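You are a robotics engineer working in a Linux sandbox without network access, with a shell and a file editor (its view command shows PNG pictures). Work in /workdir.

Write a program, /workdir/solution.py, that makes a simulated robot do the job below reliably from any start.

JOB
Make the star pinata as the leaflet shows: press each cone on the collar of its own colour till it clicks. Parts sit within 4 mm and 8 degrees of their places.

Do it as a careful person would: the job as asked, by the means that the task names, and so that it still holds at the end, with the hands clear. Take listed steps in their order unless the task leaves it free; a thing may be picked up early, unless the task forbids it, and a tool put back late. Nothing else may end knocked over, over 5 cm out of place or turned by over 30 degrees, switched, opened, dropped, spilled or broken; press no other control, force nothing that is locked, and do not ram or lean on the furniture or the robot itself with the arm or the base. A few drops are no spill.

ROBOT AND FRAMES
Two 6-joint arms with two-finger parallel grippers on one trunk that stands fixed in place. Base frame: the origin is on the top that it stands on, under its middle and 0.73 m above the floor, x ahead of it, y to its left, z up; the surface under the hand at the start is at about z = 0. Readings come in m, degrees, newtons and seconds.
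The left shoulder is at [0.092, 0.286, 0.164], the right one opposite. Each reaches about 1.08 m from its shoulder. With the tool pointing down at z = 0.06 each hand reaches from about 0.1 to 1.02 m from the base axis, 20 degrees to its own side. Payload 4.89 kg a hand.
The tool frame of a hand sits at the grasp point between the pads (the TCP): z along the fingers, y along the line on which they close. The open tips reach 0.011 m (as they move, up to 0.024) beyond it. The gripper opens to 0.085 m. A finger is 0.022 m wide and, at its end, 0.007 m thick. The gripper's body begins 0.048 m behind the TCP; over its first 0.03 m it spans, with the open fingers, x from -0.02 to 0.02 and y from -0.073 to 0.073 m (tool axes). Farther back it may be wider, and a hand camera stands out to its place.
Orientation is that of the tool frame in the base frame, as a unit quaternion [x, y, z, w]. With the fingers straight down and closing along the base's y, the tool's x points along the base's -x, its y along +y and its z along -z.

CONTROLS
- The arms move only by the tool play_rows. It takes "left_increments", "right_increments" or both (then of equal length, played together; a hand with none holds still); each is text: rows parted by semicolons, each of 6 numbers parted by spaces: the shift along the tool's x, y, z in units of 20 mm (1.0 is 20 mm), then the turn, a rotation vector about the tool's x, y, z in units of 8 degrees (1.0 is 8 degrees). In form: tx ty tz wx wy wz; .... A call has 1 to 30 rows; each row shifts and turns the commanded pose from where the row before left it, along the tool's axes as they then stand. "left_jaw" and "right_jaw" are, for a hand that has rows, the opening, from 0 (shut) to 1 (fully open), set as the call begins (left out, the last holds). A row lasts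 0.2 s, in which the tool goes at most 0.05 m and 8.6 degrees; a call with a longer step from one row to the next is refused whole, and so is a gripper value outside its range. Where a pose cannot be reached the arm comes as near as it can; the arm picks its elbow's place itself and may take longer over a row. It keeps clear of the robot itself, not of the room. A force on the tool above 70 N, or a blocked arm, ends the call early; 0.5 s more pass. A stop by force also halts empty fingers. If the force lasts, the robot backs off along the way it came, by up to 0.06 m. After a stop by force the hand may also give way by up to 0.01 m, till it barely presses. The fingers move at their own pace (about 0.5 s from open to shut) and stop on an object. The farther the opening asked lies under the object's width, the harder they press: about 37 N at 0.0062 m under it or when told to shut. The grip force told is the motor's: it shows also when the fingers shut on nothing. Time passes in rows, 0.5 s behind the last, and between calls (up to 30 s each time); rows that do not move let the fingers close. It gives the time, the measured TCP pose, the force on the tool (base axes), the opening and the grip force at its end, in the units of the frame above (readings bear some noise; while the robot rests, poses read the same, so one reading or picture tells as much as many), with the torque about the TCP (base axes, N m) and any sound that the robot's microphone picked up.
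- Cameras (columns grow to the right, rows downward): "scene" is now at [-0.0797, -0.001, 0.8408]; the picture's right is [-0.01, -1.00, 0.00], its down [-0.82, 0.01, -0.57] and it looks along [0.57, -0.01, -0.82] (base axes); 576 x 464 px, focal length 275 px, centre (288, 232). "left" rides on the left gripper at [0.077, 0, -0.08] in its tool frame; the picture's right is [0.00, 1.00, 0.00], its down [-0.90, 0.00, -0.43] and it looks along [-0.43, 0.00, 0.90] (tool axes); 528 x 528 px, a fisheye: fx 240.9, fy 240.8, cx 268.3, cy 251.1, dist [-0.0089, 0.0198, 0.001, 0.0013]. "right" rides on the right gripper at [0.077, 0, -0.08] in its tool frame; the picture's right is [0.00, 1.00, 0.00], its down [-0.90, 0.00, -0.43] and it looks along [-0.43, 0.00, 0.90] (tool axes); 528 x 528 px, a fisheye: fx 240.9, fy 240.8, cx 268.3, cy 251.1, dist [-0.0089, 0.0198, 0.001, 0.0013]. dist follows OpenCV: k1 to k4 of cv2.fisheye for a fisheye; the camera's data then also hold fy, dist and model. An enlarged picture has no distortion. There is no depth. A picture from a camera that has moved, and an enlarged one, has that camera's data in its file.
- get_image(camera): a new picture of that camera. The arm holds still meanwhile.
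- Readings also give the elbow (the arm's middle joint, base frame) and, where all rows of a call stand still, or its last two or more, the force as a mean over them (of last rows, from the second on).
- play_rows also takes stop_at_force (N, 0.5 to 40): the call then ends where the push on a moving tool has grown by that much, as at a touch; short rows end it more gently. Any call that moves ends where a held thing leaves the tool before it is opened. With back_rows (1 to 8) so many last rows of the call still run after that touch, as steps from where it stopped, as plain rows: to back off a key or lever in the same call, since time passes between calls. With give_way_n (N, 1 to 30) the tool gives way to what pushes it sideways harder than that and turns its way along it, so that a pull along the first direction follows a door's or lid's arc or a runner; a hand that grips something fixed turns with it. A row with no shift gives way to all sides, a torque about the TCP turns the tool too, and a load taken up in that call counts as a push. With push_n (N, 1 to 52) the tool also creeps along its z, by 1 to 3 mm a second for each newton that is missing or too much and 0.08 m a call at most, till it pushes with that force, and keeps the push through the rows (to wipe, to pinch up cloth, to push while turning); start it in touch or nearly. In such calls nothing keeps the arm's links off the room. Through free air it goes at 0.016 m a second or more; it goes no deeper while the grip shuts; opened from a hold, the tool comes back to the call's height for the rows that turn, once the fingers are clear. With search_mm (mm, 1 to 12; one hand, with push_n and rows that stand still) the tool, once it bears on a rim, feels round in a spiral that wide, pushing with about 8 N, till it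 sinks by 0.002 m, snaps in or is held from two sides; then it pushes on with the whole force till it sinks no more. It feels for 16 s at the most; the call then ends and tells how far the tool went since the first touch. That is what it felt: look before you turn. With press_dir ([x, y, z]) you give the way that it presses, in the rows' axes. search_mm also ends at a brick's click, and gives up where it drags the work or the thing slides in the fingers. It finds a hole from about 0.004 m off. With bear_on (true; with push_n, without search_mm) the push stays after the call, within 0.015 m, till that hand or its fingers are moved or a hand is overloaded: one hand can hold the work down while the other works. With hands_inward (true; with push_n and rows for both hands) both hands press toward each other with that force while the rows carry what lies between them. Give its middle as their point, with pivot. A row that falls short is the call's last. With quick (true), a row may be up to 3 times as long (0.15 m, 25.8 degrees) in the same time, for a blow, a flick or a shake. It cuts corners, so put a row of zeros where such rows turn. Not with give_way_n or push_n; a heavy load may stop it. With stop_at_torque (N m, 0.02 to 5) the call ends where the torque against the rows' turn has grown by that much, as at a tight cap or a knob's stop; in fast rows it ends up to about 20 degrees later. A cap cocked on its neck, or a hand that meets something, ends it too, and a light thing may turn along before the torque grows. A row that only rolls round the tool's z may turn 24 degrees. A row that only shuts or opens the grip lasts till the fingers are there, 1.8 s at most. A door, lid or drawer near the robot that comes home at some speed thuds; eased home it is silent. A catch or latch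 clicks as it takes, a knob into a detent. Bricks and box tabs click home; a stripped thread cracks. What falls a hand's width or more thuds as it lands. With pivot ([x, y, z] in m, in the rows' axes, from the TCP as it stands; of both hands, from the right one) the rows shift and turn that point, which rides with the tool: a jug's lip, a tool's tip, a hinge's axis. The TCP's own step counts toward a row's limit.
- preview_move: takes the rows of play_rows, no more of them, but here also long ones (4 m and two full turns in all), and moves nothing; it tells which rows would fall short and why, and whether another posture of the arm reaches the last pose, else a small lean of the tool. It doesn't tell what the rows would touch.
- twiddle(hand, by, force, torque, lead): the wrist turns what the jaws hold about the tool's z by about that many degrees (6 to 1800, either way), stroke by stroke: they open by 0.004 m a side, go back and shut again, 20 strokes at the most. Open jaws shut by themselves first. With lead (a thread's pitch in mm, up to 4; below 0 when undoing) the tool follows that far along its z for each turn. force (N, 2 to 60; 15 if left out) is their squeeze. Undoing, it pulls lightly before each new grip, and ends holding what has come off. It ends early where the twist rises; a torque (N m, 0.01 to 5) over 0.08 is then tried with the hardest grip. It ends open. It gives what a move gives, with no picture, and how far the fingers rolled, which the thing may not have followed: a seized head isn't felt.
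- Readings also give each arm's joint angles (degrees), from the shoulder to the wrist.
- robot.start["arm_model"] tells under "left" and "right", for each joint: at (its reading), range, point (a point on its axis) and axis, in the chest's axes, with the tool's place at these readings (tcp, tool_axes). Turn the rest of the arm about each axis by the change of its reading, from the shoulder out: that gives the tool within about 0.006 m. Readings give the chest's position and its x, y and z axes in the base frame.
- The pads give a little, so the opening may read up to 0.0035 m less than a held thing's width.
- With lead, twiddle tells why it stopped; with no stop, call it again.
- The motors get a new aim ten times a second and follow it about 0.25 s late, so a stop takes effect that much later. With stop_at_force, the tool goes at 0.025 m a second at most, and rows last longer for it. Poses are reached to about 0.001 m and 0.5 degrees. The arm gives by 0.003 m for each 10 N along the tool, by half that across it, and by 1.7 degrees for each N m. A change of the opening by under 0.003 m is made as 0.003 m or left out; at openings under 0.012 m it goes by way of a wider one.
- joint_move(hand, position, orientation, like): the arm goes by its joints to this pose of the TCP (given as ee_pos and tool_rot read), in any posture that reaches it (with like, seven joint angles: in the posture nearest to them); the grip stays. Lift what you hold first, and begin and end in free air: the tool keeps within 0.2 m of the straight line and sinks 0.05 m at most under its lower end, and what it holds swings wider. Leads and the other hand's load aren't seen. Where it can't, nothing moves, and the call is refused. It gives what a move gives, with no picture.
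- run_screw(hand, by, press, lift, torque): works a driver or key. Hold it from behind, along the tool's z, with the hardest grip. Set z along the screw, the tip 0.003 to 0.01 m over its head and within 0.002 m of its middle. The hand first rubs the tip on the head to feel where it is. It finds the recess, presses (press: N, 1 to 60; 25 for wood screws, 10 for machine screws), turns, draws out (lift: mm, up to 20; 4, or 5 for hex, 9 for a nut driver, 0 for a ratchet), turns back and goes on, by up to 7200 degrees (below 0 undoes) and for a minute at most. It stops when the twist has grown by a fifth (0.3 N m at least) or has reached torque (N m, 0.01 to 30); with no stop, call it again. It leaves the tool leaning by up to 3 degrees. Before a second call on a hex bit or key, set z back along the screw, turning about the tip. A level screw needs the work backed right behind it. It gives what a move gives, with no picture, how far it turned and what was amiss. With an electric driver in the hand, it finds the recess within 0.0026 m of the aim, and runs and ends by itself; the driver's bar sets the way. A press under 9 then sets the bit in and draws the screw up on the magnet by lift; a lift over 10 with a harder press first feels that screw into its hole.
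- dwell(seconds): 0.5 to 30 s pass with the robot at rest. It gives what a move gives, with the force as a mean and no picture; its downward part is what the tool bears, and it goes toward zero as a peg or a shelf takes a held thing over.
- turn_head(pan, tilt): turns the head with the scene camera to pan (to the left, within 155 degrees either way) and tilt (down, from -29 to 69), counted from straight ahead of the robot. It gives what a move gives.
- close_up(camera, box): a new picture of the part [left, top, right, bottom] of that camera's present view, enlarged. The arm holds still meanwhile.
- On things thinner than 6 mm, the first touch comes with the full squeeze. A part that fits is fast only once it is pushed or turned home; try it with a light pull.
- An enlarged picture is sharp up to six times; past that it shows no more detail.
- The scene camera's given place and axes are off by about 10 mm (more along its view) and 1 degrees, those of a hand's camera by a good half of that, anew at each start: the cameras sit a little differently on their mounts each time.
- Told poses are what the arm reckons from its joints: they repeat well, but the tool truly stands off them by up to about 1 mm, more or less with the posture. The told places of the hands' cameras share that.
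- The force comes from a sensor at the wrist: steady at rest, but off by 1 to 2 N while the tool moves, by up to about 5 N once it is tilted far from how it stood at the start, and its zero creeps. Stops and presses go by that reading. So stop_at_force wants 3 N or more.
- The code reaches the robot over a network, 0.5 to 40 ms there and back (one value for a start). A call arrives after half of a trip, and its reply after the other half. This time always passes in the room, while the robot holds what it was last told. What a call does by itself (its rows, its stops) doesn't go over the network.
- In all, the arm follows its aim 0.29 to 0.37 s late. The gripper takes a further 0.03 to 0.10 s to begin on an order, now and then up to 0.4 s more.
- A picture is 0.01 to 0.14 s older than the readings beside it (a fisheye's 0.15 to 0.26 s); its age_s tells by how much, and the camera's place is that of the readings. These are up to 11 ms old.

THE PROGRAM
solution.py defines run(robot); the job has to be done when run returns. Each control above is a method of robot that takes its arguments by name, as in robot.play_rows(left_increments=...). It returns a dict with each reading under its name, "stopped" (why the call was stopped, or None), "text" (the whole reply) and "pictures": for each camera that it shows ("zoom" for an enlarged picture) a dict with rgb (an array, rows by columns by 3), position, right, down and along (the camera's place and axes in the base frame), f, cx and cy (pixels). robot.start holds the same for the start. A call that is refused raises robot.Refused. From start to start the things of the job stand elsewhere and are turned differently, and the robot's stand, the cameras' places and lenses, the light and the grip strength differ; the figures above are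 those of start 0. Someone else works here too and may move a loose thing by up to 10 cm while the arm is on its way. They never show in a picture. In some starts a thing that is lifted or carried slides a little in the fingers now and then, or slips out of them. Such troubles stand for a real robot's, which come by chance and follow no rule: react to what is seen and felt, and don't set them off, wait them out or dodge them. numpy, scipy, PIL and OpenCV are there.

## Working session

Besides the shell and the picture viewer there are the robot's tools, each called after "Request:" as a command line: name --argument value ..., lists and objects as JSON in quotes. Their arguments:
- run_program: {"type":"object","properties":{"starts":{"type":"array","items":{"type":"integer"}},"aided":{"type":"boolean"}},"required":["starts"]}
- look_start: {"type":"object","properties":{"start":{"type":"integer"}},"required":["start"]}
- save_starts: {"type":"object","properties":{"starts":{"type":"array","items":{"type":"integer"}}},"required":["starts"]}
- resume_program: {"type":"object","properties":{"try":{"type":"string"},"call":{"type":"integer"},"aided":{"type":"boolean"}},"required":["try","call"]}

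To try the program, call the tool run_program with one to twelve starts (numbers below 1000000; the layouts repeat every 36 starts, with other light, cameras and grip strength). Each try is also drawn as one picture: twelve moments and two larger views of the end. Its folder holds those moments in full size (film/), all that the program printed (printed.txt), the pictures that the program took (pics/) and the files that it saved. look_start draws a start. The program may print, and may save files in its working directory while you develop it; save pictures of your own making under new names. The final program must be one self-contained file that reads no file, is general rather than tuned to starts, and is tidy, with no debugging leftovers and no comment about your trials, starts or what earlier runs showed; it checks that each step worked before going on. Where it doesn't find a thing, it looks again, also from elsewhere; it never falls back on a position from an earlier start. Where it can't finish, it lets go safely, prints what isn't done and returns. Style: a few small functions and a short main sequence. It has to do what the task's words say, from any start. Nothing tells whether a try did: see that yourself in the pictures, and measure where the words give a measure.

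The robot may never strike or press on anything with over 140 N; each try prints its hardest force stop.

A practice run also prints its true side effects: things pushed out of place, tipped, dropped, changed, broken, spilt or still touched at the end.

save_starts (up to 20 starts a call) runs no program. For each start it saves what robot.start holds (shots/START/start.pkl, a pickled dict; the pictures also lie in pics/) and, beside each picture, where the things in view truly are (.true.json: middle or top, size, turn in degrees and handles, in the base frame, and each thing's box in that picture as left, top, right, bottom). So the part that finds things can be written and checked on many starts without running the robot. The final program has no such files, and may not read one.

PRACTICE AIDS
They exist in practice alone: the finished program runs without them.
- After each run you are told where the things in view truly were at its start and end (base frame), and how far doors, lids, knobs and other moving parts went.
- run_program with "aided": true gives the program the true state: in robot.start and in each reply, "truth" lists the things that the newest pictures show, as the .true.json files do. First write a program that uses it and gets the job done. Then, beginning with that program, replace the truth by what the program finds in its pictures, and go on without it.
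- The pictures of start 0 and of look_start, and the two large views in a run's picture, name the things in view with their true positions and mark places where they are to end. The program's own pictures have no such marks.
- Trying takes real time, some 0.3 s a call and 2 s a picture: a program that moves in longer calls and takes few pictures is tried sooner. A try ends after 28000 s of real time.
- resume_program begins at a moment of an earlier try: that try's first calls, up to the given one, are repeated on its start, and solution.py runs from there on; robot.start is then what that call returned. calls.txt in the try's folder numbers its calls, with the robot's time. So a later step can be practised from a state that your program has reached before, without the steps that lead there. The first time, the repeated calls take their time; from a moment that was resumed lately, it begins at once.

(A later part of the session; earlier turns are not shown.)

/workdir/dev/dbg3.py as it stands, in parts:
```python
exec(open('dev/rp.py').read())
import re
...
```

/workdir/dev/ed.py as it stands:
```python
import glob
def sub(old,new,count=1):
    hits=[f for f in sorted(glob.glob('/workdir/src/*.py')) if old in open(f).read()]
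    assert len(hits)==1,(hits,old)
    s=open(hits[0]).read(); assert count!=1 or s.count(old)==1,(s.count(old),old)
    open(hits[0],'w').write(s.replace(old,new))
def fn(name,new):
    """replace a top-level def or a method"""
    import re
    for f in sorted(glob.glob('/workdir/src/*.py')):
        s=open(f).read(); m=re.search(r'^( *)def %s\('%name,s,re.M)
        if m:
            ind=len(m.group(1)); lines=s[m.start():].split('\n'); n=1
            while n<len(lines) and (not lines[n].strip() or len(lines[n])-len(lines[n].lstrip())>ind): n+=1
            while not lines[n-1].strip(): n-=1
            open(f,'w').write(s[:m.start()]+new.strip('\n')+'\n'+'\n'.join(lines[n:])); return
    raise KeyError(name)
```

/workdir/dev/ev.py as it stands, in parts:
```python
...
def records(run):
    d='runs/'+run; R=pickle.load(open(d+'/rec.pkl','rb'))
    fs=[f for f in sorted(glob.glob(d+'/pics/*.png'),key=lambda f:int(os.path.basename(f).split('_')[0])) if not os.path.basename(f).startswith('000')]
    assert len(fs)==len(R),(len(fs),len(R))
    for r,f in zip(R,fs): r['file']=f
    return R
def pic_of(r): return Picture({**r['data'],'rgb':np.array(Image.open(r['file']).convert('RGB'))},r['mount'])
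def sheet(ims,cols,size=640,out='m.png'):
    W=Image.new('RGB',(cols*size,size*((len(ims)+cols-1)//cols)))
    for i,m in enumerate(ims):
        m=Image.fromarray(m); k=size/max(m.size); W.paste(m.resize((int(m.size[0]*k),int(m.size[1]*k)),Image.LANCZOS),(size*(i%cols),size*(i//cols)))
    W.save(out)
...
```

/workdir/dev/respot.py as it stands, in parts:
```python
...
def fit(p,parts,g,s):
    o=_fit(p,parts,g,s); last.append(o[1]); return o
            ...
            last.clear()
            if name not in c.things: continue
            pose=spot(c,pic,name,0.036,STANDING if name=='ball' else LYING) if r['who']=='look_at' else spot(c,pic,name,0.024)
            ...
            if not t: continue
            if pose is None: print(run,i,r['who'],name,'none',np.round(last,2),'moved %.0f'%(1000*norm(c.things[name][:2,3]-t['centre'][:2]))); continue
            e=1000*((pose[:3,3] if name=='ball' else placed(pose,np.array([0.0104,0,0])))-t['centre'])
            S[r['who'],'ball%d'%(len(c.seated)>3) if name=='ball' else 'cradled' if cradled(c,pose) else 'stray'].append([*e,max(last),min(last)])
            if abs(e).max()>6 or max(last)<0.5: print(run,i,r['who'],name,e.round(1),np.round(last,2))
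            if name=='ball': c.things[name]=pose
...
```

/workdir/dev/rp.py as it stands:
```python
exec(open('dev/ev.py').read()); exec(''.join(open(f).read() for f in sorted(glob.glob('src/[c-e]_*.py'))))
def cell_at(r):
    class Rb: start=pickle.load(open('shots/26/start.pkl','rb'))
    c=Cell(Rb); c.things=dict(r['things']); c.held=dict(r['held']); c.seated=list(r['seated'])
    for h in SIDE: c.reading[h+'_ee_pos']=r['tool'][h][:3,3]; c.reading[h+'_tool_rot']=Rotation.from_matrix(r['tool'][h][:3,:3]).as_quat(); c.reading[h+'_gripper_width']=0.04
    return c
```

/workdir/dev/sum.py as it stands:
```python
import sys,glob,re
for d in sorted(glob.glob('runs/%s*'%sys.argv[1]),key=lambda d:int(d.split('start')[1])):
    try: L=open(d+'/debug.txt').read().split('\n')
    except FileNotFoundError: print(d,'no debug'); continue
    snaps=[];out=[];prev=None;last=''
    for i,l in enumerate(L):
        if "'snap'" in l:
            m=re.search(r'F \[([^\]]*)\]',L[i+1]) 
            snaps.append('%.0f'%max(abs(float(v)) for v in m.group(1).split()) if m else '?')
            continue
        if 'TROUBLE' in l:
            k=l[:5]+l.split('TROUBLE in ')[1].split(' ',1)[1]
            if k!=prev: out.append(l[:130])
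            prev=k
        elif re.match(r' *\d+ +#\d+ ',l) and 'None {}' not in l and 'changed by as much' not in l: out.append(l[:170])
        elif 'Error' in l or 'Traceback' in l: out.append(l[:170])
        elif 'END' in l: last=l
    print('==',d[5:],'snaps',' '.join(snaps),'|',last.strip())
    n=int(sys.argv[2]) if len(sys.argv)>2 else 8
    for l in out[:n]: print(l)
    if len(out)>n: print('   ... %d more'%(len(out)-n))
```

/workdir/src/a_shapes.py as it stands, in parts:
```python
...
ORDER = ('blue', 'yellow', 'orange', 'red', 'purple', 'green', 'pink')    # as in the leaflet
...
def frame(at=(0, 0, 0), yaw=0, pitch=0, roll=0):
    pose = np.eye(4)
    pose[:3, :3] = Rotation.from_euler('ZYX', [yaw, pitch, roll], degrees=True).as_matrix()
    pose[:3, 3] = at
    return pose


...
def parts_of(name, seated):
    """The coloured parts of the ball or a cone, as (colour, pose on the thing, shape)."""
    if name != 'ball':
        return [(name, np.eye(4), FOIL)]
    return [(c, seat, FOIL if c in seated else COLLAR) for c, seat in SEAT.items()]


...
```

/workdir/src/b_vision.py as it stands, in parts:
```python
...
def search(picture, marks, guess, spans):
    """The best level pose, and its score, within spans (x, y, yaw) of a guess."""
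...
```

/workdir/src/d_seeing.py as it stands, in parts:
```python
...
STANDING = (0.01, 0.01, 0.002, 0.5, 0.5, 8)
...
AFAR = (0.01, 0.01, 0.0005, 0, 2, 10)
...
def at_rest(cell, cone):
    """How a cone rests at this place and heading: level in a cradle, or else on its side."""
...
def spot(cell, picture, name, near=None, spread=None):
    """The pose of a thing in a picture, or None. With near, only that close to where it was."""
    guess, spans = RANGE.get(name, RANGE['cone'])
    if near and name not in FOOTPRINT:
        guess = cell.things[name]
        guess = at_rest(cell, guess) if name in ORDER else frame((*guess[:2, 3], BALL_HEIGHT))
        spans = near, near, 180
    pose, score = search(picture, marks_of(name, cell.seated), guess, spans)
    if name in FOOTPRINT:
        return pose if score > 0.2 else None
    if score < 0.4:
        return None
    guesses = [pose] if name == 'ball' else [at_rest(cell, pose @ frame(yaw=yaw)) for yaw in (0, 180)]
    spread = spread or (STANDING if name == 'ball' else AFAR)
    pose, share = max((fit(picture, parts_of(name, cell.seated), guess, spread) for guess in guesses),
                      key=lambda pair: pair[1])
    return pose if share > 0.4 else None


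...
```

View /workdir/m.png

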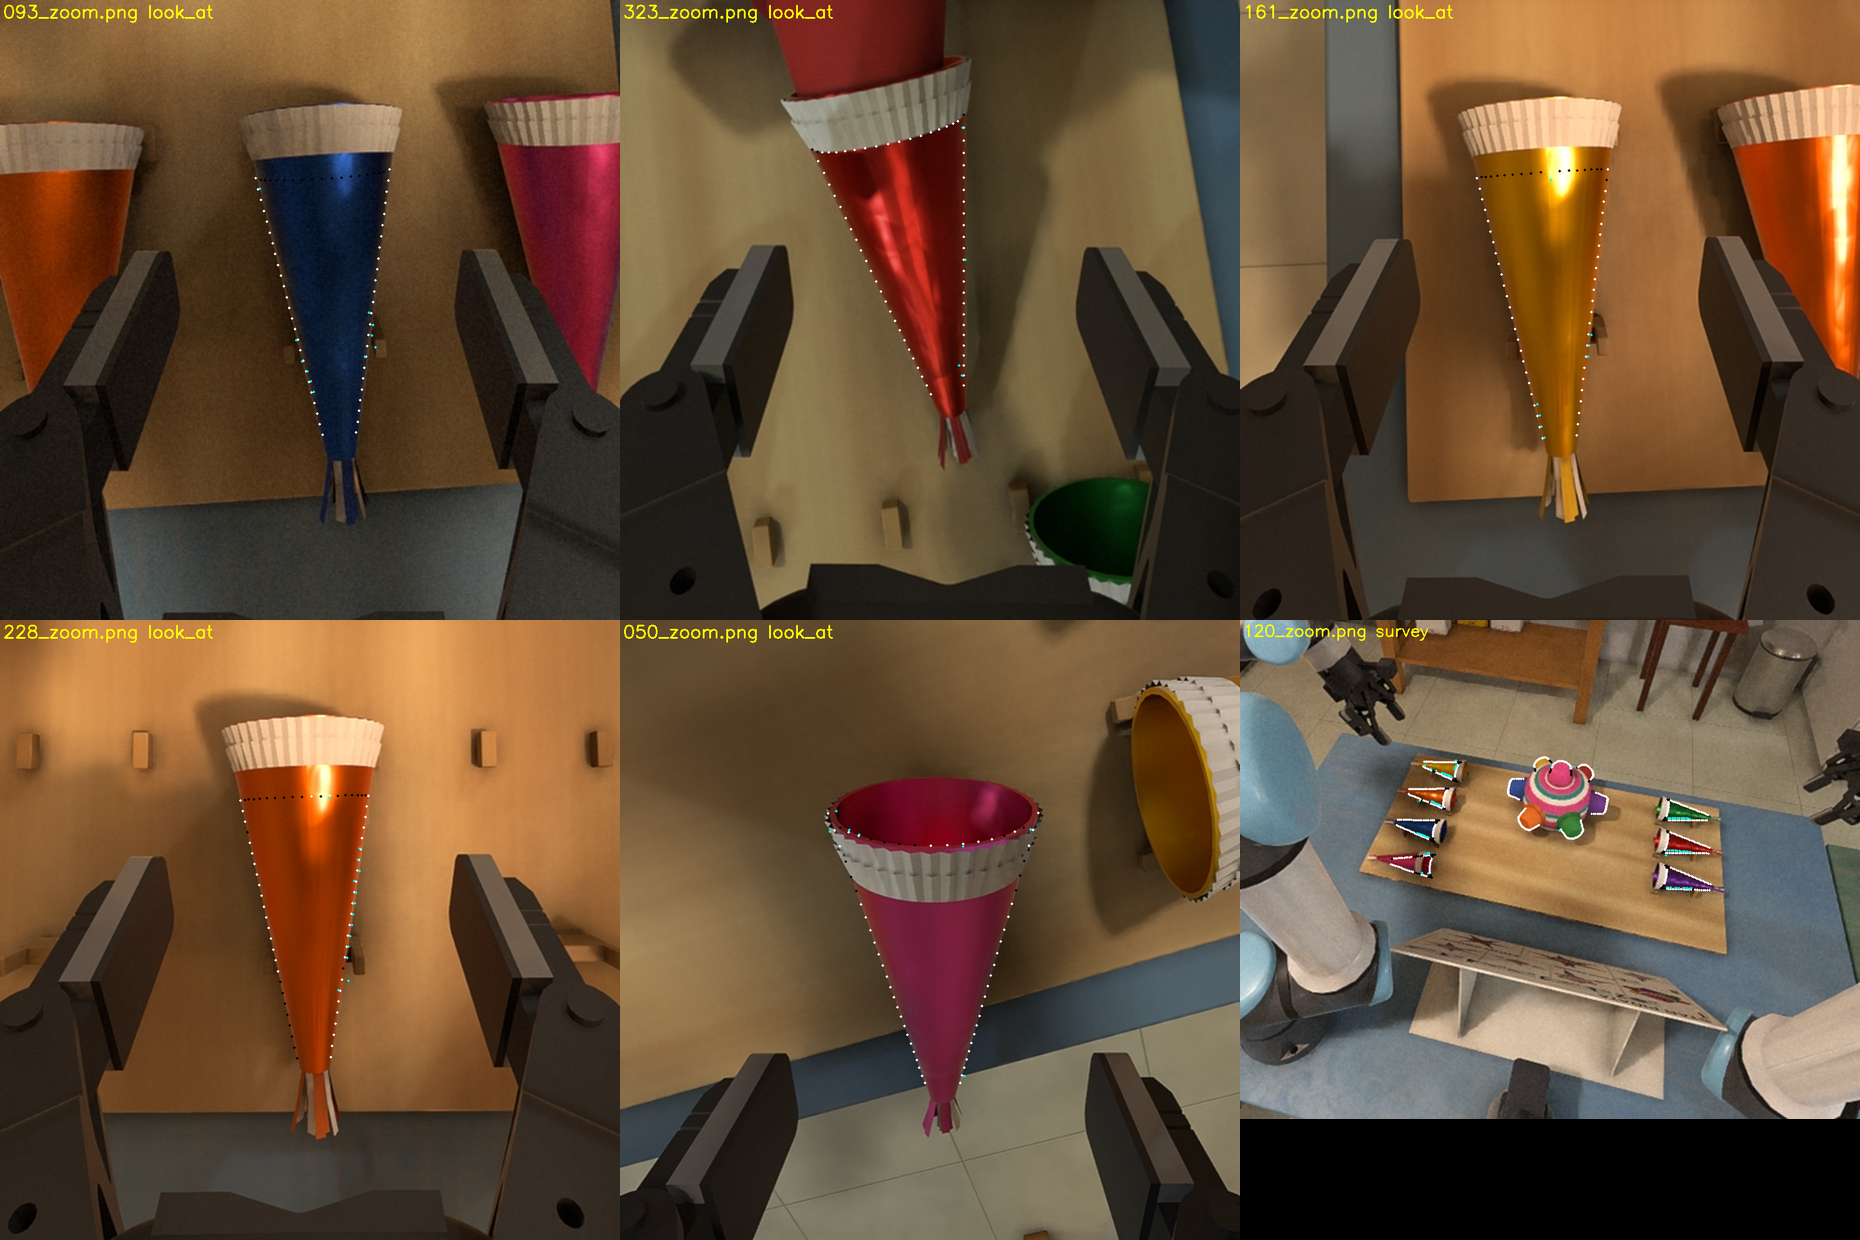

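```bash
cd /workdir && awk '/fit_cone red/{f=1} /fit_cone purple/{f=0} f' runs/024_start17/debug.txt | cut -c1-170 | head -120
```

```text
  402 fit_cone red #196
  402 hold_ball left red #197
  406   spot p38 look_at ball [0.72] (606,-44,67) -88 err(-1.1,0.1,-1.2) yaw -0.6
  406 grasp left #199
  418   squeeze 46.0>46.1@0 42.8>44.4@5 44.9>44.9@0 39.9>44.4@24
  418   width 0.0444 24.2 off (-0.3,-0.0,0.3) F [-1.2  0.1  1. ]
  418 pick_up right red #205
  421   spot p39 look_at red [0.99, 0.4] (566,-330,31) -92 err(-0.3,0.3,-4.9) tilt 90.3/90
  421 grasp right #207
  427    #211 stopped in row 4 (right hand): the held thing left the tool {}
  431   squeeze 37.0>37.2@0 33.8>34.3@2 30.6>34.1@14
  431   width 0.0341 14.2 off (1.2,-1.1,3.5) F [-0.5  1.   0.8]
  433   fit p40 pick_up red 0.98 moved (-0.0,1.1,-0.4) (0.0,-2.2,-0.2) err(-0.5,0.6,-5.6) tilt 88.2/90
  433 line_up right #214
  436   fit p41 line_up red 0.97 moved (-0.1,0.2,1.1) (0.0,0.3,0.2) err(-0.0,0.0,-3.7) tilt 90.5/92
  436   fit p41 line_up ball 0.91 moved (3.0,1.1,0.2) (0.0,-0.0,0.8) err(0.2,-1.8,-1.1) yaw 0.2
  438   fit p42 line_up red 0.95 moved (0.1,-0.1,0.1) (-0.0,-0.8,0.1) err(0.0,-0.2,-3.5) tilt 89.8/92
  438   fit p42 line_up ball 0.86 moved (-0.0,-0.3,0.0) (-0.0,-0.0,0.2) err(-0.2,-1.9,-1.1) yaw 0.4
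  439 push_home right #219
  443     push_home (614.9,-182.3,68.8) F [-0.8 -6.  -0.7] other [-0.1  5.6  0.6] w 0.0343 16.4
  444     push_home (614.7,-180.8,68.7) F [-1.4 -9.3 -0.7] other [-0.3  9.2  0.4] w 0.0343 16.2
  446     push_home (614.6,-178.8,69.1) F [ -0.7 -12.6  -1.8] other [-0.1 13.6  0.4] w 0.0343 16.3
  447     push_home (614.6,-177.5,68.7) F [ -0.2 -13.7  -1.7] other [-0.3 15.2  0.5] w 0.0348 15.6
  448     push_home (614.8,-175.7,68.0) F [  0.1 -17.2  -1.7] other [-0.4 17.6  0.8] w 0.0348 16.1
  450     push_home (614.9,-174.3,68.5) F [  0.4 -20.4  -1.8] other [-0.9 21.4  0.7] w 0.0348 16.1
  451     push_home (614.7,-173.0,68.7) F [  0.8 -23.7  -1.4] other [-0.6 24.8  0.5] w 0.0348 15.4
  452     push_home (614.7,-171.6,68.8) F [  0.9 -26.3  -1.5] other [-1.1 27.3  0.9] w 0.0348 16.3
  454     push_home (614.9,-169.7,68.5) F [  0.7 -28.8  -1.6] other [-1.  29.2  0.8] w 0.0348 17.6
  455     push_home (615.3,-167.9,68.3) F [  1.2 -30.5  -1.5] other [-0.9 30.9  0.6] w 0.0353 18.8
  456     push_home (615.0,-165.7,68.4) F [  0.9 -32.2  -1.2] other [-1.2 32.6  0.4] w 0.0355 20.0
  457     push_home (614.6,-163.6,68.5) F [  1.4 -33.1  -1.5] other [-1.1 33.8  0.4] w 0.0355 20.1
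  459     push_home (615.3,-161.9,67.9) F [  1.2 -33.9  -1.1] other [-1.2 35.1  0.5] w 0.036 21.1
  460     push_home (614.5,-159.1,68.2) F [  1.2 -34.1  -1.2] other [-1.2 34.9  0.6] w 0.036 22.2
  461     push_home (614.4,-157.0,68.4) F [  1.1 -36.1  -1.1] other [-1.3 36.7  0.7] w 0.036 21.8
  462     push_home (614.9,-154.7,68.9) F [  1.7 -36.7  -0.8] other [-1.6 37.5  0.6] w 0.0365 23.2
  464     push_home (614.5,-152.8,68.8) F [  2.4 -38.2  -1. ] other [-2.7 39.7  0.5] w 0.0365 24.2
  466     push_home (615.4,-151.8,68.7) F [  1.6 -41.4  -0.2] other [-1.4 41.1  0. ] w 0.0365 24.8
  467     push_home (614.9,-149.8,68.5) F [  0.9 -44.1  -0.5] other [-1.  43.6  0.1] w 0.0367 24.4
  468     push_home (615.0,-148.3,68.6) F [  0.6 -47.   -0.6] other [-0.4 46.6  0. ] w 0.0367 25.2
  469     relax (613.9,-155.3,68.2) F [  0.8 -25.5  -0.7] other [-0.9 29.   0.5] w 0.0367 25.3
  471     relax (613.4,-159.0,67.6) F [ -0.6 -13.6   0.2] other [ 0.1 17.5  0.5] w 0.0367 25.5
  472     relax (613.8,-161.4,67.2) F [-1.  -6.4 -0.4] other [ 0.2 10.2  0. ] w 0.0367 25.2
  473     relax (613.1,-162.4,66.7) F [-0.5 -4.4 -0.3] other [ 0.6  7.9 -0.4] w 0.0367 24.9
  474     relax (613.3,-163.4,66.1) F [-0.9 -2.1 -0.5] other [ 0.5  5.9 -0.2] w 0.0367 25.1
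  478 line_up right #246
  480   fit p43 line_up red 0.96 moved (7.3,-0.3,2.3) (-0.0,-0.5,-1.2) err(-0.2,-0.7,-3.8) tilt 89.7/91
  480   fit p43 line_up ball 0.91 moved (-7.7,-1.1,-0.3) (-0.0,0.0,-0.9) err(0.3,-3.3,-2.3) yaw -0.5
  482   fit p44 line_up red 0.93 moved (-0.5,0.0,-0.3) (-0.0,0.4,0.1) err(-0.6,0.1,-3.7) tilt 90.9/92
  482   fit p44 line_up ball 0.91 moved (-0.4,-0.1,0.0) (0.0,0.0,-0.0) err(0.2,-2.9,-2.3) yaw -0.5
  484 push_home right #251
  488     push_home (611.4,-167.0,66.9) F [-0.6 -7.  -2. ] other [-0.6  7.9  0.2] w 0.0365 23.8
  489     push_home (611.1,-165.3,66.6) F [  0.3 -10.2  -1.8] other [-0.8 10.9  0.6] w 0.0365 24.2
  490     push_home (611.2,-164.1,66.4) F [ -0.1 -13.2  -2.1] other [-0.9 13.7  0.7] w 0.0365 23.2
  492     push_home (611.2,-162.5,65.8) F [  0.8 -16.6  -2. ] other [-0.9 16.9  0.3] w 0.0365 23.1
  493     push_home (611.4,-160.9,66.1) F [  0.7 -18.   -2.2] other [-0.5 19.1  0.7] w 0.0365 23.7
  494     push_home (611.8,-159.2,65.5) F [  0.8 -20.6  -2.1] other [-0.7 20.8  0.4] w 0.0365 24.2
  496     push_home (611.8,-157.9,66.1) F [  1.3 -24.2  -1.9] other [-1.4 24.8  0.6] w 0.0365 23.3
  497     push_home (612.3,-156.4,65.9) F [  1.5 -28.   -2. ] other [-1.6 28.2  0.1] w 0.0365 23.6
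  498     push_home (612.4,-155.0,66.0) F [  1.8 -30.9  -1.7] other [-1.5 31.5  0.4] w 0.0365 23.8
  499     push_home (612.7,-153.8,66.6) F [  2.  -34.6  -0.9] other [-1.6 34.3  0.3] w 0.0365 24.0
  501     push_home (612.5,-151.4,65.9) F [  1.2 -36.4  -1.3] other [-1.6 37.1  0.4] w 0.0367 25.1
  502     push_home (612.5,-150.5,66.2) F [  1.  -39.9  -1.5] other [-1.2 39.1  0.3] w 0.0367 25.6
  502    #265 None {'heard': 'snap'}
  503     push_home (613.1,-149.1,66.1) F [  0.5 -42.6   0. ] other [-1.1 42.1  0.2] w 0.0367 26.0
  504     relax (612.1,-154.8,65.3) F [  0.3 -21.4   0.1] other [-0.7 24.6  1. ] w 0.0372 26.0
  506     relax (611.6,-158.3,65.6) F [ -0.4 -11.4  -0.2] other [ 0.2 15.1  0.7] w 0.0372 26.1
  507     relax (611.6,-159.6,64.8) F [ 0.1 -6.3  0.1] other [ 0.6 10.2  1. ] w 0.0372 26.4
  508     relax (611.7,-160.9,64.9) F [-0.8 -2.6  0.2] other [0.7 7.1 1.4] w 0.0367 26.0
  510     relax (611.9,-161.5,64.9) F [-1.  -1.1 -0.4] other [0.8 5.6 1.2] w 0.0367 26.1
  510    #271 None {'heard': 'pop'}
  513 check_seat right red #272
  513   fit p45 sits_right ball 0.52 moved (-4.2,-2.3,1.2) (-1.3,-0.6,-0.8) err(-1.3,1.2,-1.0) yaw -0.3
  513   fit p45 sits_right red 0.52 moved (-12.6,1.6,-0.0) (-0.0,0.0,1.2) err(-3.5,26.5,28.7) tilt 89.7/111
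  517   fit p46 sits_right ball 0.54 moved (2.0,-0.7,1.6) (-0.0,0.5,0.1) err(-1.8,-0.8,0.6) yaw -0.2
  517   fit p46 sits_right red 0.54 moved (1.4,-11.5,0.0) (0.0,0.0,-14.0) err(-15.8,11.4,20.1) tilt 99.3/111
  517   TROUBLE in check_seat the red cone does not sit right
  517   TROUBLE in fit_cone the red cone does not sit right
  517 recover #275
  525 fit_cone red #278
  525 pick_up right red #279
  530   spot p48 look_at red [0.94, 0.44] (609,-186,32) -86 err(-0.7,-0.1,-10.6) tilt 107.9/109
  532   spot p49 look_at red [0.96, 0.41] (609,-187,31) -86 err(-0.4,-0.4,-10.8) tilt 108.6/109
  532 grasp right #283
  541   squeeze 37.0>37.7@0 33.8>35.3@4 30.6>35.3@22
  541   width 0.0353 22.0 off (0.2,-0.8,-0.1) F [-0.8  0.7  1. ]
  544   fit p50 pick_up red 0.91 moved (-1.9,0.5,5.8) (0.0,0.3,0.0) err(0.2,-0.2,-5.0) tilt 108.9/109
  544 put_aside right #290
  559 hold_ball left red #295
  559 turn_ball left #295
  567   spot p51 look_at ball [0.7] (602,-35,67) -90 err(-1.1,1.3,-1.3) yaw -0.0
  567 grasp left #298
  575   squeeze 46.0>46.8@4 42.8>46.8@19
  575   width 0.0468 18.8 off (0.0,-0.2,0.4) F [ 2.1 -0.8  1.9]
  589   spot p52 look_at ball [0.71] (606,-47,67) -90 err(-0.9,0.4,-1.2) yaw 0.0
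  589 grasp left #308
  600   squeeze 46.0>46.1@0 42.8>44.4@5 44.9>44.9@0 39.9>44.4@24
  600   width 0.0444 24.3 off (-0.9,0.3,0.6) F [0.5 0.4 2.4]
  600 pick_up right red #314
  604   spot p53 look_at red [0.96, 0.38] (371,-325,20) -85 err(-1.4,-0.0,-7.2) tilt 96.7/98
  604 grasp right #316
  605    #318 stopped in row 11 (right hand): the force on the tool changed by as much as was asked {}
  613   squeeze 37.0>37.9@4 33.8>37.7@16
  613   width 0.0377 16.4 off (0.6,-0.4,8.2) F [-0.4  0.6  0.5]
  615   fit p54 pick_up red 0.95 moved (-0.8,0.5,3.2) (-0.0,-0.1,0.1) err(0.1,0.7,-4.1) tilt 96.6/98
  615 line_up right #323
  620   fit p55 line_up red 0.98 moved (-0.2,0.1,1.7) (-0.0,0.6,0.1) err(-0.1,0.5,-1.9) tilt 90.9/91
  620   fit p55 line_up ball 0.95 moved (2.5,0.6,0.1) (-0.0,-0.0,0.8) err(-0.3,-2.2,-1.1) yaw -0.2
  621   fit p56 line_up red 1.00 moved (0.2,0.2,-0.5) (-0.0,0.0,-0.1) err(-0.4,0.1,-3.1) tilt 90.2/91
  621   fit p56 line_up ball 0.91 moved (0.3,0.3,0.0) (0.0,-0.0,-0.0) err(0.0,-2.5,-1.0) yaw -0.2
  623 push_home right #328
  623    #329 stopped in row 11 (right hand): the force on the tool changed by as much as was asked {}
  627     push_home (609.2,-182.9,76.0) F [-0.7 -3.9 -0.7] other [0.6 2.9 1. ] w 0.0384 18.4
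  628     push_home (609.1,-180.9,75.8) F [-0.4 -6.6 -1.4] other [1.  6.4 1.1] w 0.0384 18.6
  629     push_home (609.7,-178.7,75.5) F [-1.  -6.6 -1.4] other [0.7 6.6 1. ] w 0.0384 18.8
  631     push_home (609.9,-177.7,75.6) F [ -1.4 -10.7  -1.2] other [ 0.9 10.1  1.1] w 0.0384 18.2
  632     push_home (609.9,-176.3,75.2) F [ -0.7 -14.8  -1.3] other [ 1.2 14.   1.3] w 0.0384 18.6
  633     push_home (609.5,-175.1,75.2) F [  0.  -18.   -1.3] other [ 0.7 17.2  1.3] w 0.0384 17.9
  634     push_home (610.1,-174.0,75.3) F [ -0.5 -20.6  -1.5] other [ 0.4 20.2  1. ] w 0.0384 18.0
  636     push_home (610.2,-172.3,75.4) F [ -0.1 -25.2  -2. ] other [-0.6 24.7  1. ] w 0.0384 18.2
  637     push_home (610.5,-171.0,75.7) F [  0.  -27.2  -2.2] other [-0.1 27.2  0.6] w 0.0384 18.7
```

```bash
cd /workdir && python3 - <<'E'
import sys; sys.path.insert(0,'/workdir/dev')
from ed import *
sub('''    guesses = [pose] if name == 'ball' else [at_rest(cell, pose @ frame(yaw=yaw)) for yaw in (0, 180)]
    spread = spread or (STANDING if name == 'ball' else AFAR)
    pose, share = max((fit(picture, parts_of(name, cell.seated), guess, spread) for guess in guesses),
                      key=lambda pair: pair[1])
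''','''    parts = parts_of(name, cell.seated)
    if name in ORDER:    # its colour leaves open which way a cone points, and where its frill is
        fits = [fit(picture, parts, at_rest(cell, pose @ frame((slide, 0, 0), yaw)), AFAR)
                for slide, yaw in product((0, -0.018, 0.018), (0, 180))]
        pose = at_rest(cell, max(fits, key=lambda pair: pair[1])[0])
    pose, share = fit(picture, parts, pose, spread or (STANDING if name == 'ball' else AFAR))
''')
s=open('dev/respot.py').read()
s=s.replace("max(last),min(last)]","last[-1],min(last)]").replace("max(last)<0.5","last[-1]<0.55").replace("np.round(last,2)","np.round(last[-1:],2)")
s=s.replace("            if name not in c.things: continue","            if name not in c.things or run=='024_start37' and name=='pink' and i>14: continue")
open('dev/respot.py','w').write(s)
E
(python3 dev/respot.py $(cd runs; ls -d 024*) > /tmp/r1.txt 2>&1 & python3 dev/respot.py $(cd runs; ls -d 018*) > /tmp/r2.txt 2>&1; wait); cut -c1-170 /tmp/r1.txt /tmp/r2.txt | tail -80
```

```text
024_start30 42 survey green [13.5  9.5 -9. ] [0.76]
024_start38 12 survey red [-0.7 19.1  0.6] [0.68]
024_start38 18 survey red [-0.5 18.2  1.6] [0.74]
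024_start38 31 survey red [ 0.  18.6  1.6] [0.7]
024_start53 46 survey green [ 2.4 23.3  1.5] [0.74]
024_start8 12 survey green [12.9  7.1 -9.7] [0.78]
024_start9 21 survey yellow [ 10.6 -22.4  -7.8] [0.51]
024_start9 21 survey orange [  8.3 -22.3  -7.5] [0.54]
024_start9 29 survey green [ 9.2  8.1 -9. ] [0.76]
024_start9 38 survey green [ 9.3  7.5 -9. ] [0.74]
024_start9 44 survey green [ 9.1  7.2 -9. ] [0.77]
024_start9 45 look_at ball [-0.8  0.   0.7] [0.54]
024_start9 51 survey green [ 9.2  8.1 -9. ] [0.74]
024_start9 52 look_at ball [-0.7 -0.6 -2.5] [0.52]
024_start9 53 look_at ball [ 0.1 -2.2 -1.8] [0.53]
('survey', 'ball0') 57 mean [ 1.18  0.77 -0.72  0.86  0.86] sd [1.17 0.81 0.34] minshare 0.77 maxwrong 0.92
('survey', 'cradled') 282 mean [1.94 2.2  0.1  0.74 0.3 ] sd [2.11 3.25 0.51] minshare 0.56 maxwrong 0.46
('survey', 'stray') 101 mean [ 3.12 -1.39 -0.32  0.78  0.29] sd [3.81 4.51 3.6 ] minshare 0.51 maxwrong 0.45
('look_at', 'ball0') 94 mean [ 0.12  0.04 -0.21  0.8   0.8 ] sd [0.76 0.75 0.42] minshare 0.62 maxwrong 0.89
('look_at', 'cradled') 77 mean [ 0.28  0.31 -1.31  0.89  0.29] sd [0.72 0.81 1.55] minshare 0.70 maxwrong 0.37
('survey', 'ball1') 39 mean [ 0.82  0.92 -0.49  0.79  0.79] sd [1.15 0.94 0.14] minshare 0.72 maxwrong 0.84
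('look_at', 'ball1') 48 mean [-0.02 -0.56 -1.66  0.68  0.68] sd [0.72 0.77 0.84] minshare 0.51 maxwrong 0.79
('look_at', 'stray') 36 mean [ 0.17  0.62 -0.27  0.93  0.3 ] sd [1.1  1.07 3.03] minshare 0.84 maxwrong 0.38
018_start1 30 survey green [15.3 10.4 -9. ] [0.82]
018_start1 37 survey green [15.3 10.6 -9. ] [0.79]
018_start1 43 survey purple [6.3 5.1 0.4] [0.75]
018_start1 43 survey green [6.  6.7 0.4] [0.75]
018_start1 50 survey green [7.  8.3 0.2] [0.78]
018_start1 53 look_at green [ 0.8  0.2 -6.4] [0.91]
018_start10 29 survey green [10.2  7.7 -8.9] [0.81]
018_start10 43 survey green [10.3  8.3 -9. ] [0.81]
018_start17 52 survey pink none [0.29] moved 18
018_start17 53 survey pink none [] moved 18
018_start17 62 survey pink none [0.31] moved 16
018_start17 63 survey pink none [] moved 16
018_start17 97 survey pink [-3.4 -6.4  1.2] [0.72]
018_start19 14 survey pink [  0.2 -17.2  -0.6] [0.52]
018_start19 24 survey green [2.3 6.  0.2] [0.74]
018_start19 31 survey green [10.6  7.6 -8.9] [0.77]
018_start19 38 survey green [10.7  8.1 -8.9] [0.77]
018_start19 44 survey green [11.3  8.1 -8.9] [0.76]
018_start19 51 survey green [11.1  8.4 -8.9] [0.79]
018_start2 28 survey green [10.4  6.8 -8.9] [0.79]
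018_start2 35 survey green [10.3  7.2 -8.9] [0.76]
018_start22 56 look_at ball [ 1.1 -0.8 -1.6] [0.49]
018_start22 57 look_at ball [ 1.5 -0.4 -0.7] [0.46]
018_start22 58 look_at ball [ 1.2 -0.6 -1.8] [0.51]
018_start3 21 survey orange [  1.9 -18.4   1.6] [0.74]
018_start3 21 survey green [3.3 6.3 0.3] [0.74]
018_start3 29 survey green [4.1 7.6 0.1] [0.75]
018_start3 36 survey green [2.8 6.2 0.3] [0.76]
018_start3 42 survey purple [4.  6.2 0.2] [0.66]
018_start3 42 survey green [3.6 7.5 0.2] [0.75]
018_start3 49 survey green [3.1 7.1 0.2] [0.69]
018_start35 33 survey green [11.4  9.  -9. ] [0.77]
018_start35 40 survey green [11.1  7.8 -8.9] [0.76]
018_start35 48 survey green [11.3  7.9 -9. ] [0.77]
018_start5 21 survey green [2.6 6.1 0.3] [0.72]
018_start5 29 survey green [12.  10.  -8.8] [0.77]
018_start5 36 survey green [2.6 6.8 0.3] [0.66]
018_start5 42 survey green [2.5 7.2 0.3] [0.63]
018_start5 49 survey green [ 3.9 26.8  1.2] [0.51]
018_start7 10 survey yellow [  6.8  -5.2 -10.1] [0.79]
018_start7 10 survey green [ 13.8  10.2 -10.1] [0.8]
018_start7 38 look_at red none [0.21] moved 72
018_start7 39 look_at red none [0.19] moved 72
018_start7 44 survey purple [4.7 6.2 0.1] [0.69]
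018_start7 44 survey green [12.5  8.5 -9. ] [0.77]
018_start7 51 survey green [12.9 10.  -9. ] [0.8]
018_start9 53 look_at ball [-0.7 -2.6 -4.1] [0.55]
018_start9 54 look_at ball [ 0.1 -2.6 -2.3] [0.51]
018_start9 63 survey pink none [] moved 261
('survey', 'ball0') 49 mean [ 0.82  0.92 -0.68  0.86  0.86] sd [0.64 0.99 0.29] minshare 0.77 maxwrong 0.92
('survey', 'cradled') 240 mean [1.88 2.32 0.08 0.75 0.29] sd [1.64 3.5  0.47] minshare 0.51 maxwrong 0.44
('survey', 'stray') 114 mean [ 1.18 -0.21 -0.79  0.78  0.3 ] sd [4.97 4.54 3.65] minshare 0.52 maxwrong 0.46
('look_at', 'stray') 38 mean [ 0.3   0.28 -0.93  0.93  0.28] sd [0.74 0.88 1.83] minshare 0.84 maxwrong 0.45
('look_at', 'ball0') 87 mean [-0.16  0.21 -0.25  0.79  0.79] sd [0.73 0.74 0.44] minshare 0.63 maxwrong 0.88
('look_at', 'cradled') 70 mean [ 0.08  0.37 -1.22  0.9   0.31] sd [0.8  0.72 1.54] minshare 0.81 maxwrong 0.36
('survey', 'ball1') 42 mean [ 0.34  0.74 -0.51  0.8   0.8 ] sd [0.8  1.04 0.14] minshare 0.74 maxwrong 0.86
('look_at', 'ball1') 52 mean [ 0.01 -0.6  -1.4   0.69  0.69] sd [0.7  0.9  0.88] minshare 0.46 maxwrong 0.79
```

```bash
cd /workdir && cat > /tmp/a.py <<'E'
exec(open('dev/rp.py').read())
R=records('024_start17')
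ims=[]
for i in (39,40,42,43,45,53):
    im=np.ascontiguousarray(pic_of(R[i]).data['rgb']); cv2.putText(im,str(i),(5,40),0,1.4,(255,255,0),2); ims.append(im)
sheet(ims,3,600)
E
python3 /tmp/a.py; awk '/fit_cone red/{f=1} /fit_cone purple/{f=0} f' runs/024_start17/debug.txt | cut -c1-150 | sed -n 120,140p; python3 dev/sum.py 024 0 | grep ==; cat runs/024_start17/printed.txt
```

```text
  637     push_home (610.5,-171.0,75.7) F [  0.  -27.2  -2.2] other [-0.1 27.2  0.6] w 0.0384 18.7
  638     push_home (610.0,-169.0,75.5) F [ -0.4 -30.2  -1.9] other [ 0.3 30.1  0.8] w 0.0384 18.8
  640     push_home (609.9,-167.1,74.6) F [ -0.3 -31.6  -2.3] other [ 0.7 31.8  0.8] w 0.0384 19.3
  641     push_home (610.3,-165.4,74.5) F [ -0.5 -33.1  -2.4] other [ 0.8 33.6  1.1] w 0.0384 19.8
  643     push_home (610.1,-162.2,74.0) F [ -0.3 -33.1  -2.3] other [ 0.1 33.7  0.8] w 0.0389 19.9
  644     push_home (609.9,-160.9,74.2) F [ -0.3 -34.8  -2.2] other [ 0.4 35.   0.9] w 0.0389 19.8
  645     push_home (609.9,-159.2,73.9) F [ -0.2 -36.6  -2.2] other [ 0.3 36.5  0.9] w 0.0389 20.7
  645    #345 None {'heard': 'snap'}
  647     push_home (609.6,-156.8,73.7) F [ -1.1 -38.5  -2.9] other [ 1.3 38.8  1.3] w 0.0389 19.8
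  648     relax (608.9,-162.1,73.2) F [ -0.5 -20.9   0.4] other [ 1.  24.6  0.8] w 0.0389 19.7
  650     relax (608.4,-165.6,73.1) F [ -1.3 -11.5   0. ] other [ 1.5 14.1  0.8] w 0.0389 20.4
  651     relax (608.1,-167.8,73.0) F [-0.3 -6.5  0.4] other [1.4 9.1 0.7] w 0.0389 20.6
  652     relax (608.5,-168.9,73.2) F [-1.3 -2.7  0.4] other [1.2 6.2 1.2] w 0.0389 20.0
  656 check_seat right red #351
  656   fit p57 sits_right ball 0.63 moved (-12.5,-1.1,0.5) (-0.2,-0.5,-0.4) err(-0.2,1.0,-1.4) yaw 0.4
  656   fit p57 sits_right red 0.61 moved (2.2,0.8,-0.0) (-0.0,0.1,-1.6) err(0.4,-1.6,2.2) tilt 89.8/91
== 024_start8 snaps 19 16 16 18 20 20 23 | 882 END calls 445 pictures 70 real 1212
== 024_start9 snaps 18 21 22 18 18 20 22 | 826 END calls 440 pictures 68 real 1197
== 024_start11 snaps 19 17 20 21 20 21 19 | 865 END calls 441 pictures 70 real 1191
== 024_start13 snaps 21 21 22 18 19 16 21 | 935 END calls 462 pictures 76 real 1217
== 024_start14 snaps 21 22 22 21 18 20 22 | 917 END calls 459 pictures 77 real 1280
== 024_start17 snaps 20 19 18 43 38 23 17 17 | 897 END calls 481 pictures 79 real 1354
== 024_start25 snaps 15 19 19 19 19 20 20 | 809 END calls 424 pictures 65 real 1166
== 024_start28 snaps 18 21 18 16 18 18 21 | 640 END calls 342 pictures 61 real 954
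== 024_start30 snaps 20 22 18 22 19 21 17 | 750 END calls 400 pictures 66 real 1112
== 024_start37 snaps 20 18 18 18 19 20 | 778 END calls 406 pictures 80 real 1082
== 024_start38 snaps 17 17 16 16 18 16 17 | 848 END calls 440 pictures 67 real 1219
== 024_start53 snaps 16 20 20 17 19 19 18 | 944 END calls 476 pictures 80 real 1248
Trouble: the left hand met something
Trouble: the left hand met something
Trouble: the red cone does not sit right
The star is complete.
```

View /workdir/m.png

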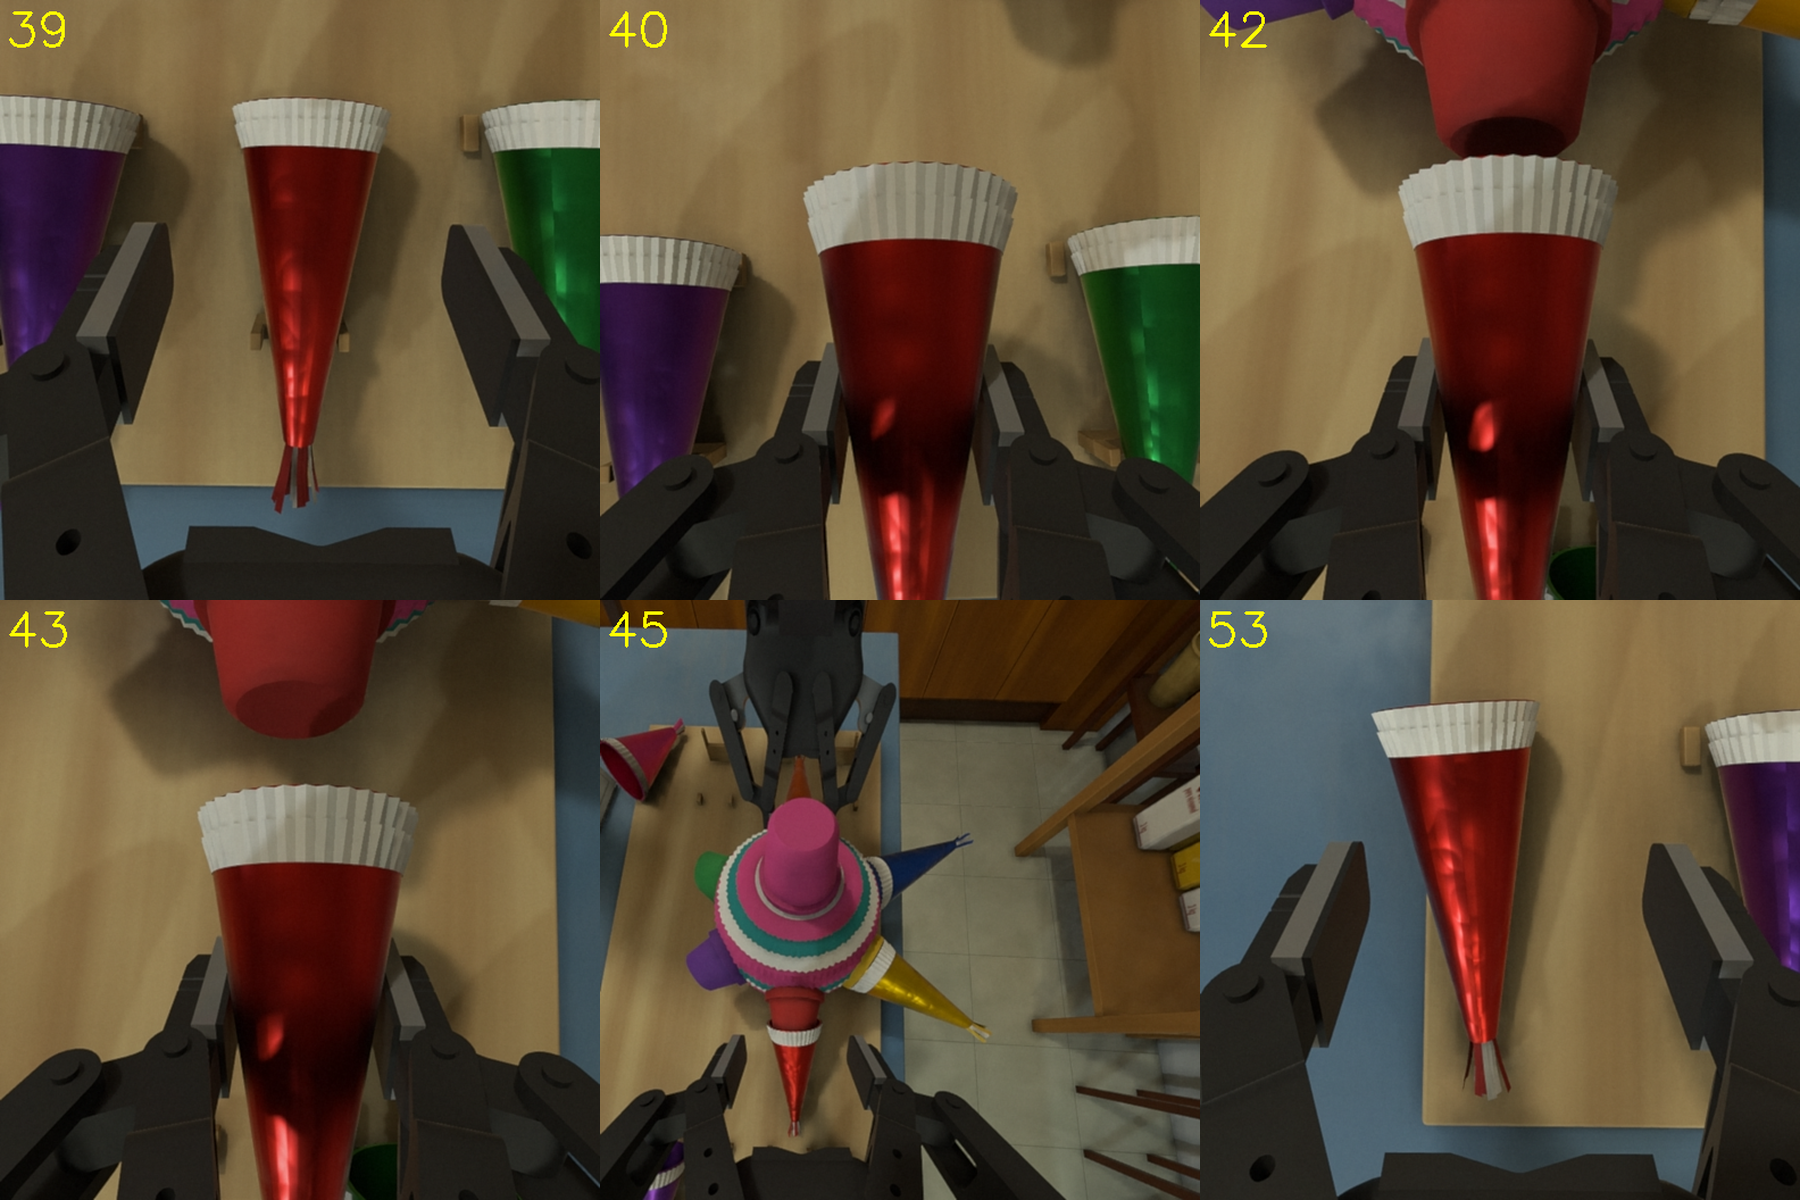

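```bash
cd /workdir && python3 dev/sum.py 018 0 | grep == | cut -c1-60; for r in 019 020 021 022 023; do python3 dev/sum.py $r 0 | grep == | cut -c1-60; done; grep -n -E "grasp|width|squeeze|#[0-9]+ (st|None)|fit_cone|TROUBLE|hold_ball" runs/024_start17/debug.txt | awk -F: '$1<150' | cut -c1-150
```

```text
== 018_start1 snaps 20 19 20 15 17 16 17 | 720 END calls 370
== 018_start2 snaps 19 22 20 18 17 18 21 | 618 END calls 319
== 018_start3 snaps 20 20 21 19 20 21 22 | 652 END calls 334
== 018_start5 snaps 17 19 19 20 20 21 16 | 594 END calls 322
== 018_start7 snaps 20 20 18 17 19 20 16 | 610 END calls 315
== 018_start9 snaps 20 20 20 21 21 19 | 643 END calls 333 pi
== 018_start10 snaps 19 20 20 18 21 20 22 | 646 END calls 33
== 018_start17 snaps 21 18 21 18 19 18 | 1014 END calls 578 
== 018_start19 snaps 16 17 20 20 20 21 23 | 622 END calls 32
== 018_start22 snaps 18 19 17 16 16 20 15 | 642 END calls 33
== 018_start24 snaps 19 18 19 22 19 20 22 | 560 END calls 30
== 018_start35 snaps 18 18 18 16 17 18 24 | 590 END calls 30
== 022_start17 snaps  | 284 END calls 147 pictures 33 real 2
== 022_start53 snaps  | 328 END calls 180 pictures 33 real 3
== 022_start89 snaps 20 | 164 END calls 73 pictures 22 real 
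== 023_start17 snaps  | 
== 023_start53 snaps  | 
== 023_start89 snaps  | 
18:   51 fit_cone blue #20
22:   63 grasp left #24
23:   65    #26 stopped in row 7 (left hand): the force on the tool changed by as much as was asked {}
24:   66   TROUBLE in grasp the left hand met something
25:   66   TROUBLE in pick_up the left hand met something
26:   66   TROUBLE in fit_cone the left hand met something
28:   78 fit_cone blue #30
32:   84 grasp left #33
33:   86    #35 stopped in row 7 (left hand): the force on the tool changed by as much as was asked {}
34:   88   TROUBLE in grasp the left hand met something
35:   88   TROUBLE in pick_up the left hand met something
36:   88   TROUBLE in fit_cone the left hand met something
38:   96 fit_cone blue #38
42:  108 grasp left #43
43:  117   squeeze 32.4>32.4@0 29.2>31.2@4 26.0>30.7@20
44:  117   width 0.0307 20.5 off (0.3,0.3,0.1) F [0.3 0.1 1.9]
47:  141 hold_ball right blue #56
50:  145 grasp right #58
51:  152   squeeze 46.0>46.3@1 42.8>46.3@15
52:  152   width 0.0463 15.4 off (0.5,-0.2,0.4) F [0.7 0.  0.6]
54:  170 grasp right #68
55:  181   squeeze 46.0>46.8@0 42.8>45.6@9 46.1>45.6@10 41.1>45.6@19
56:  181   width 0.0456 19.0 off (-0.0,-0.5,-0.2) F [-2.5 -0.2  1.3]
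59:  184 grasp left #76
60:  196   squeeze 37.0>37.2@0 33.8>36.5@10 37.0>37.2@0 32.0>36.0@16
61:  196   width 0.036 15.9 off (-0.3,-0.4,0.3) F [-0.2  0.8 -0.1]
72:  213    #94 None {'heard': 'snap'}
80:  233 fit_cone yellow #104
81:  233 hold_ball right yellow #105
84:  238 grasp right #107
85:  246   squeeze 46.0>46.8@2 42.8>46.8@18
86:  246   width 0.0468 18.2 off (-0.3,-0.2,0.0) F [0.8 0.9 1. ]
88:  259 grasp right #116
89:  269   squeeze 46.0>46.1@0 42.8>45.6@11 46.1>45.6@11 41.1>45.6@20
90:  269   width 0.0456 20.2 off (0.3,-0.5,0.3) F [-0.1  0.   0.4]
93:  273 grasp left #124
94:  283   squeeze 37.0>37.2@0 33.8>34.8@4 30.6>34.3@16
95:  283   width 0.0343 16.5 off (-0.2,0.2,-0.3) F [-0.7  0.4  1.4]
105:  298    #140 None {'heard': 'snap'}
113:  318 fit_cone orange #150
114:  318 hold_ball right orange #151
117:  324 grasp right #153
118:  332   squeeze 46.0>46.8@1 42.8>46.8@19
119:  332   width 0.0468 19.2 off (0.3,-0.4,-0.2) F [ 0.9 -1.3  3.1]
121:  343 grasp right #162
122:  354   squeeze 46.0>46.1@0 42.8>45.1@11 45.6>45.1@11 40.6>45.1@24
123:  354   width 0.0451 24.0 off (0.2,-0.2,-0.1) F [-0.6  0.3  1.3]
126:  358 grasp left #170
127:  367   squeeze 37.0>36.5@0 33.8>35.5@4 30.6>34.8@20
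128:  367   width 0.0348 20.5 off (0.1,0.5,0.2) F [0.  0.  2.6]
138:  382    #186 None {'heard': 'snap'}
146:  402 fit_cone red #196
147:  402 hold_ball left red #197
149:  406 grasp left #199
```

```bash
cd /workdir && python3 - <<'E'
import re,glob
rows=[]
for f in sorted(glob.glob('runs/024*/debug.txt')):
    L=open(f).read().split('\n'); w=None; col=None; first=None
    for i,l in enumerate(L):
        m=re.search(r'pick_up (left|right) (\w+) #',l)
        if m: col=m.group(2); w=None; stop=''
        if 'left the tool' in l: stop='S'
        m=re.search(r'width ([\d.]+) ([\d.]+) off \(([^)]*)\)',l)
        if m and col and w is None: w=(float(m.group(1))*1000,float(m.group(2)),m.group(3).split(',')[2])
        if "'snap'" in l and w:
            m=re.search(r'F \[([^\]]*)\]',L[i+1]); F=max(abs(float(v)) for v in m.group(1).split())
            rows.append((w[0],w[1],F,f.split('/')[1][9:],col,w[2],stop)); col=None
rows.sort()
for r in rows[:14]+rows[-3:]: print('%.1f@%.0f -> %.0f'%r[:3],*r[3:])
import numpy as np; print(np.percentile([r[0] for r in rows],[10,50,90]))
E
```

```text
34.1@14 -> 43 17 red 3.5 S
34.1@17 -> 20 37 green 4.0 S
34.3@16 -> 19 17 yellow -0.3 
34.3@17 -> 23 17 purple 3.0 S
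34.3@18 -> 16 8 orange -0.4 
34.7@16 -> 19 53 green 2.4 S
34.8@15 -> 18 37 orange 0.3 
34.8@15 -> 21 11 green 2.6 
34.8@16 -> 16 28 red 3.7 S
34.8@16 -> 19 25 red 2.6 S
34.8@18 -> 17 17 green 3.3 S
34.8@20 -> 18 17 orange 0.2 
34.8@24 -> 20 9 green 3.2 S
35.2@14 -> 20 25 green 2.5 
38.5@15 -> 19 11 pink -0.2 
38.9@15 -> 17 38 pink 0.4 
38.9@22 -> 17 17 pink 0.6 
[34.8  36.05 38.  ]
```

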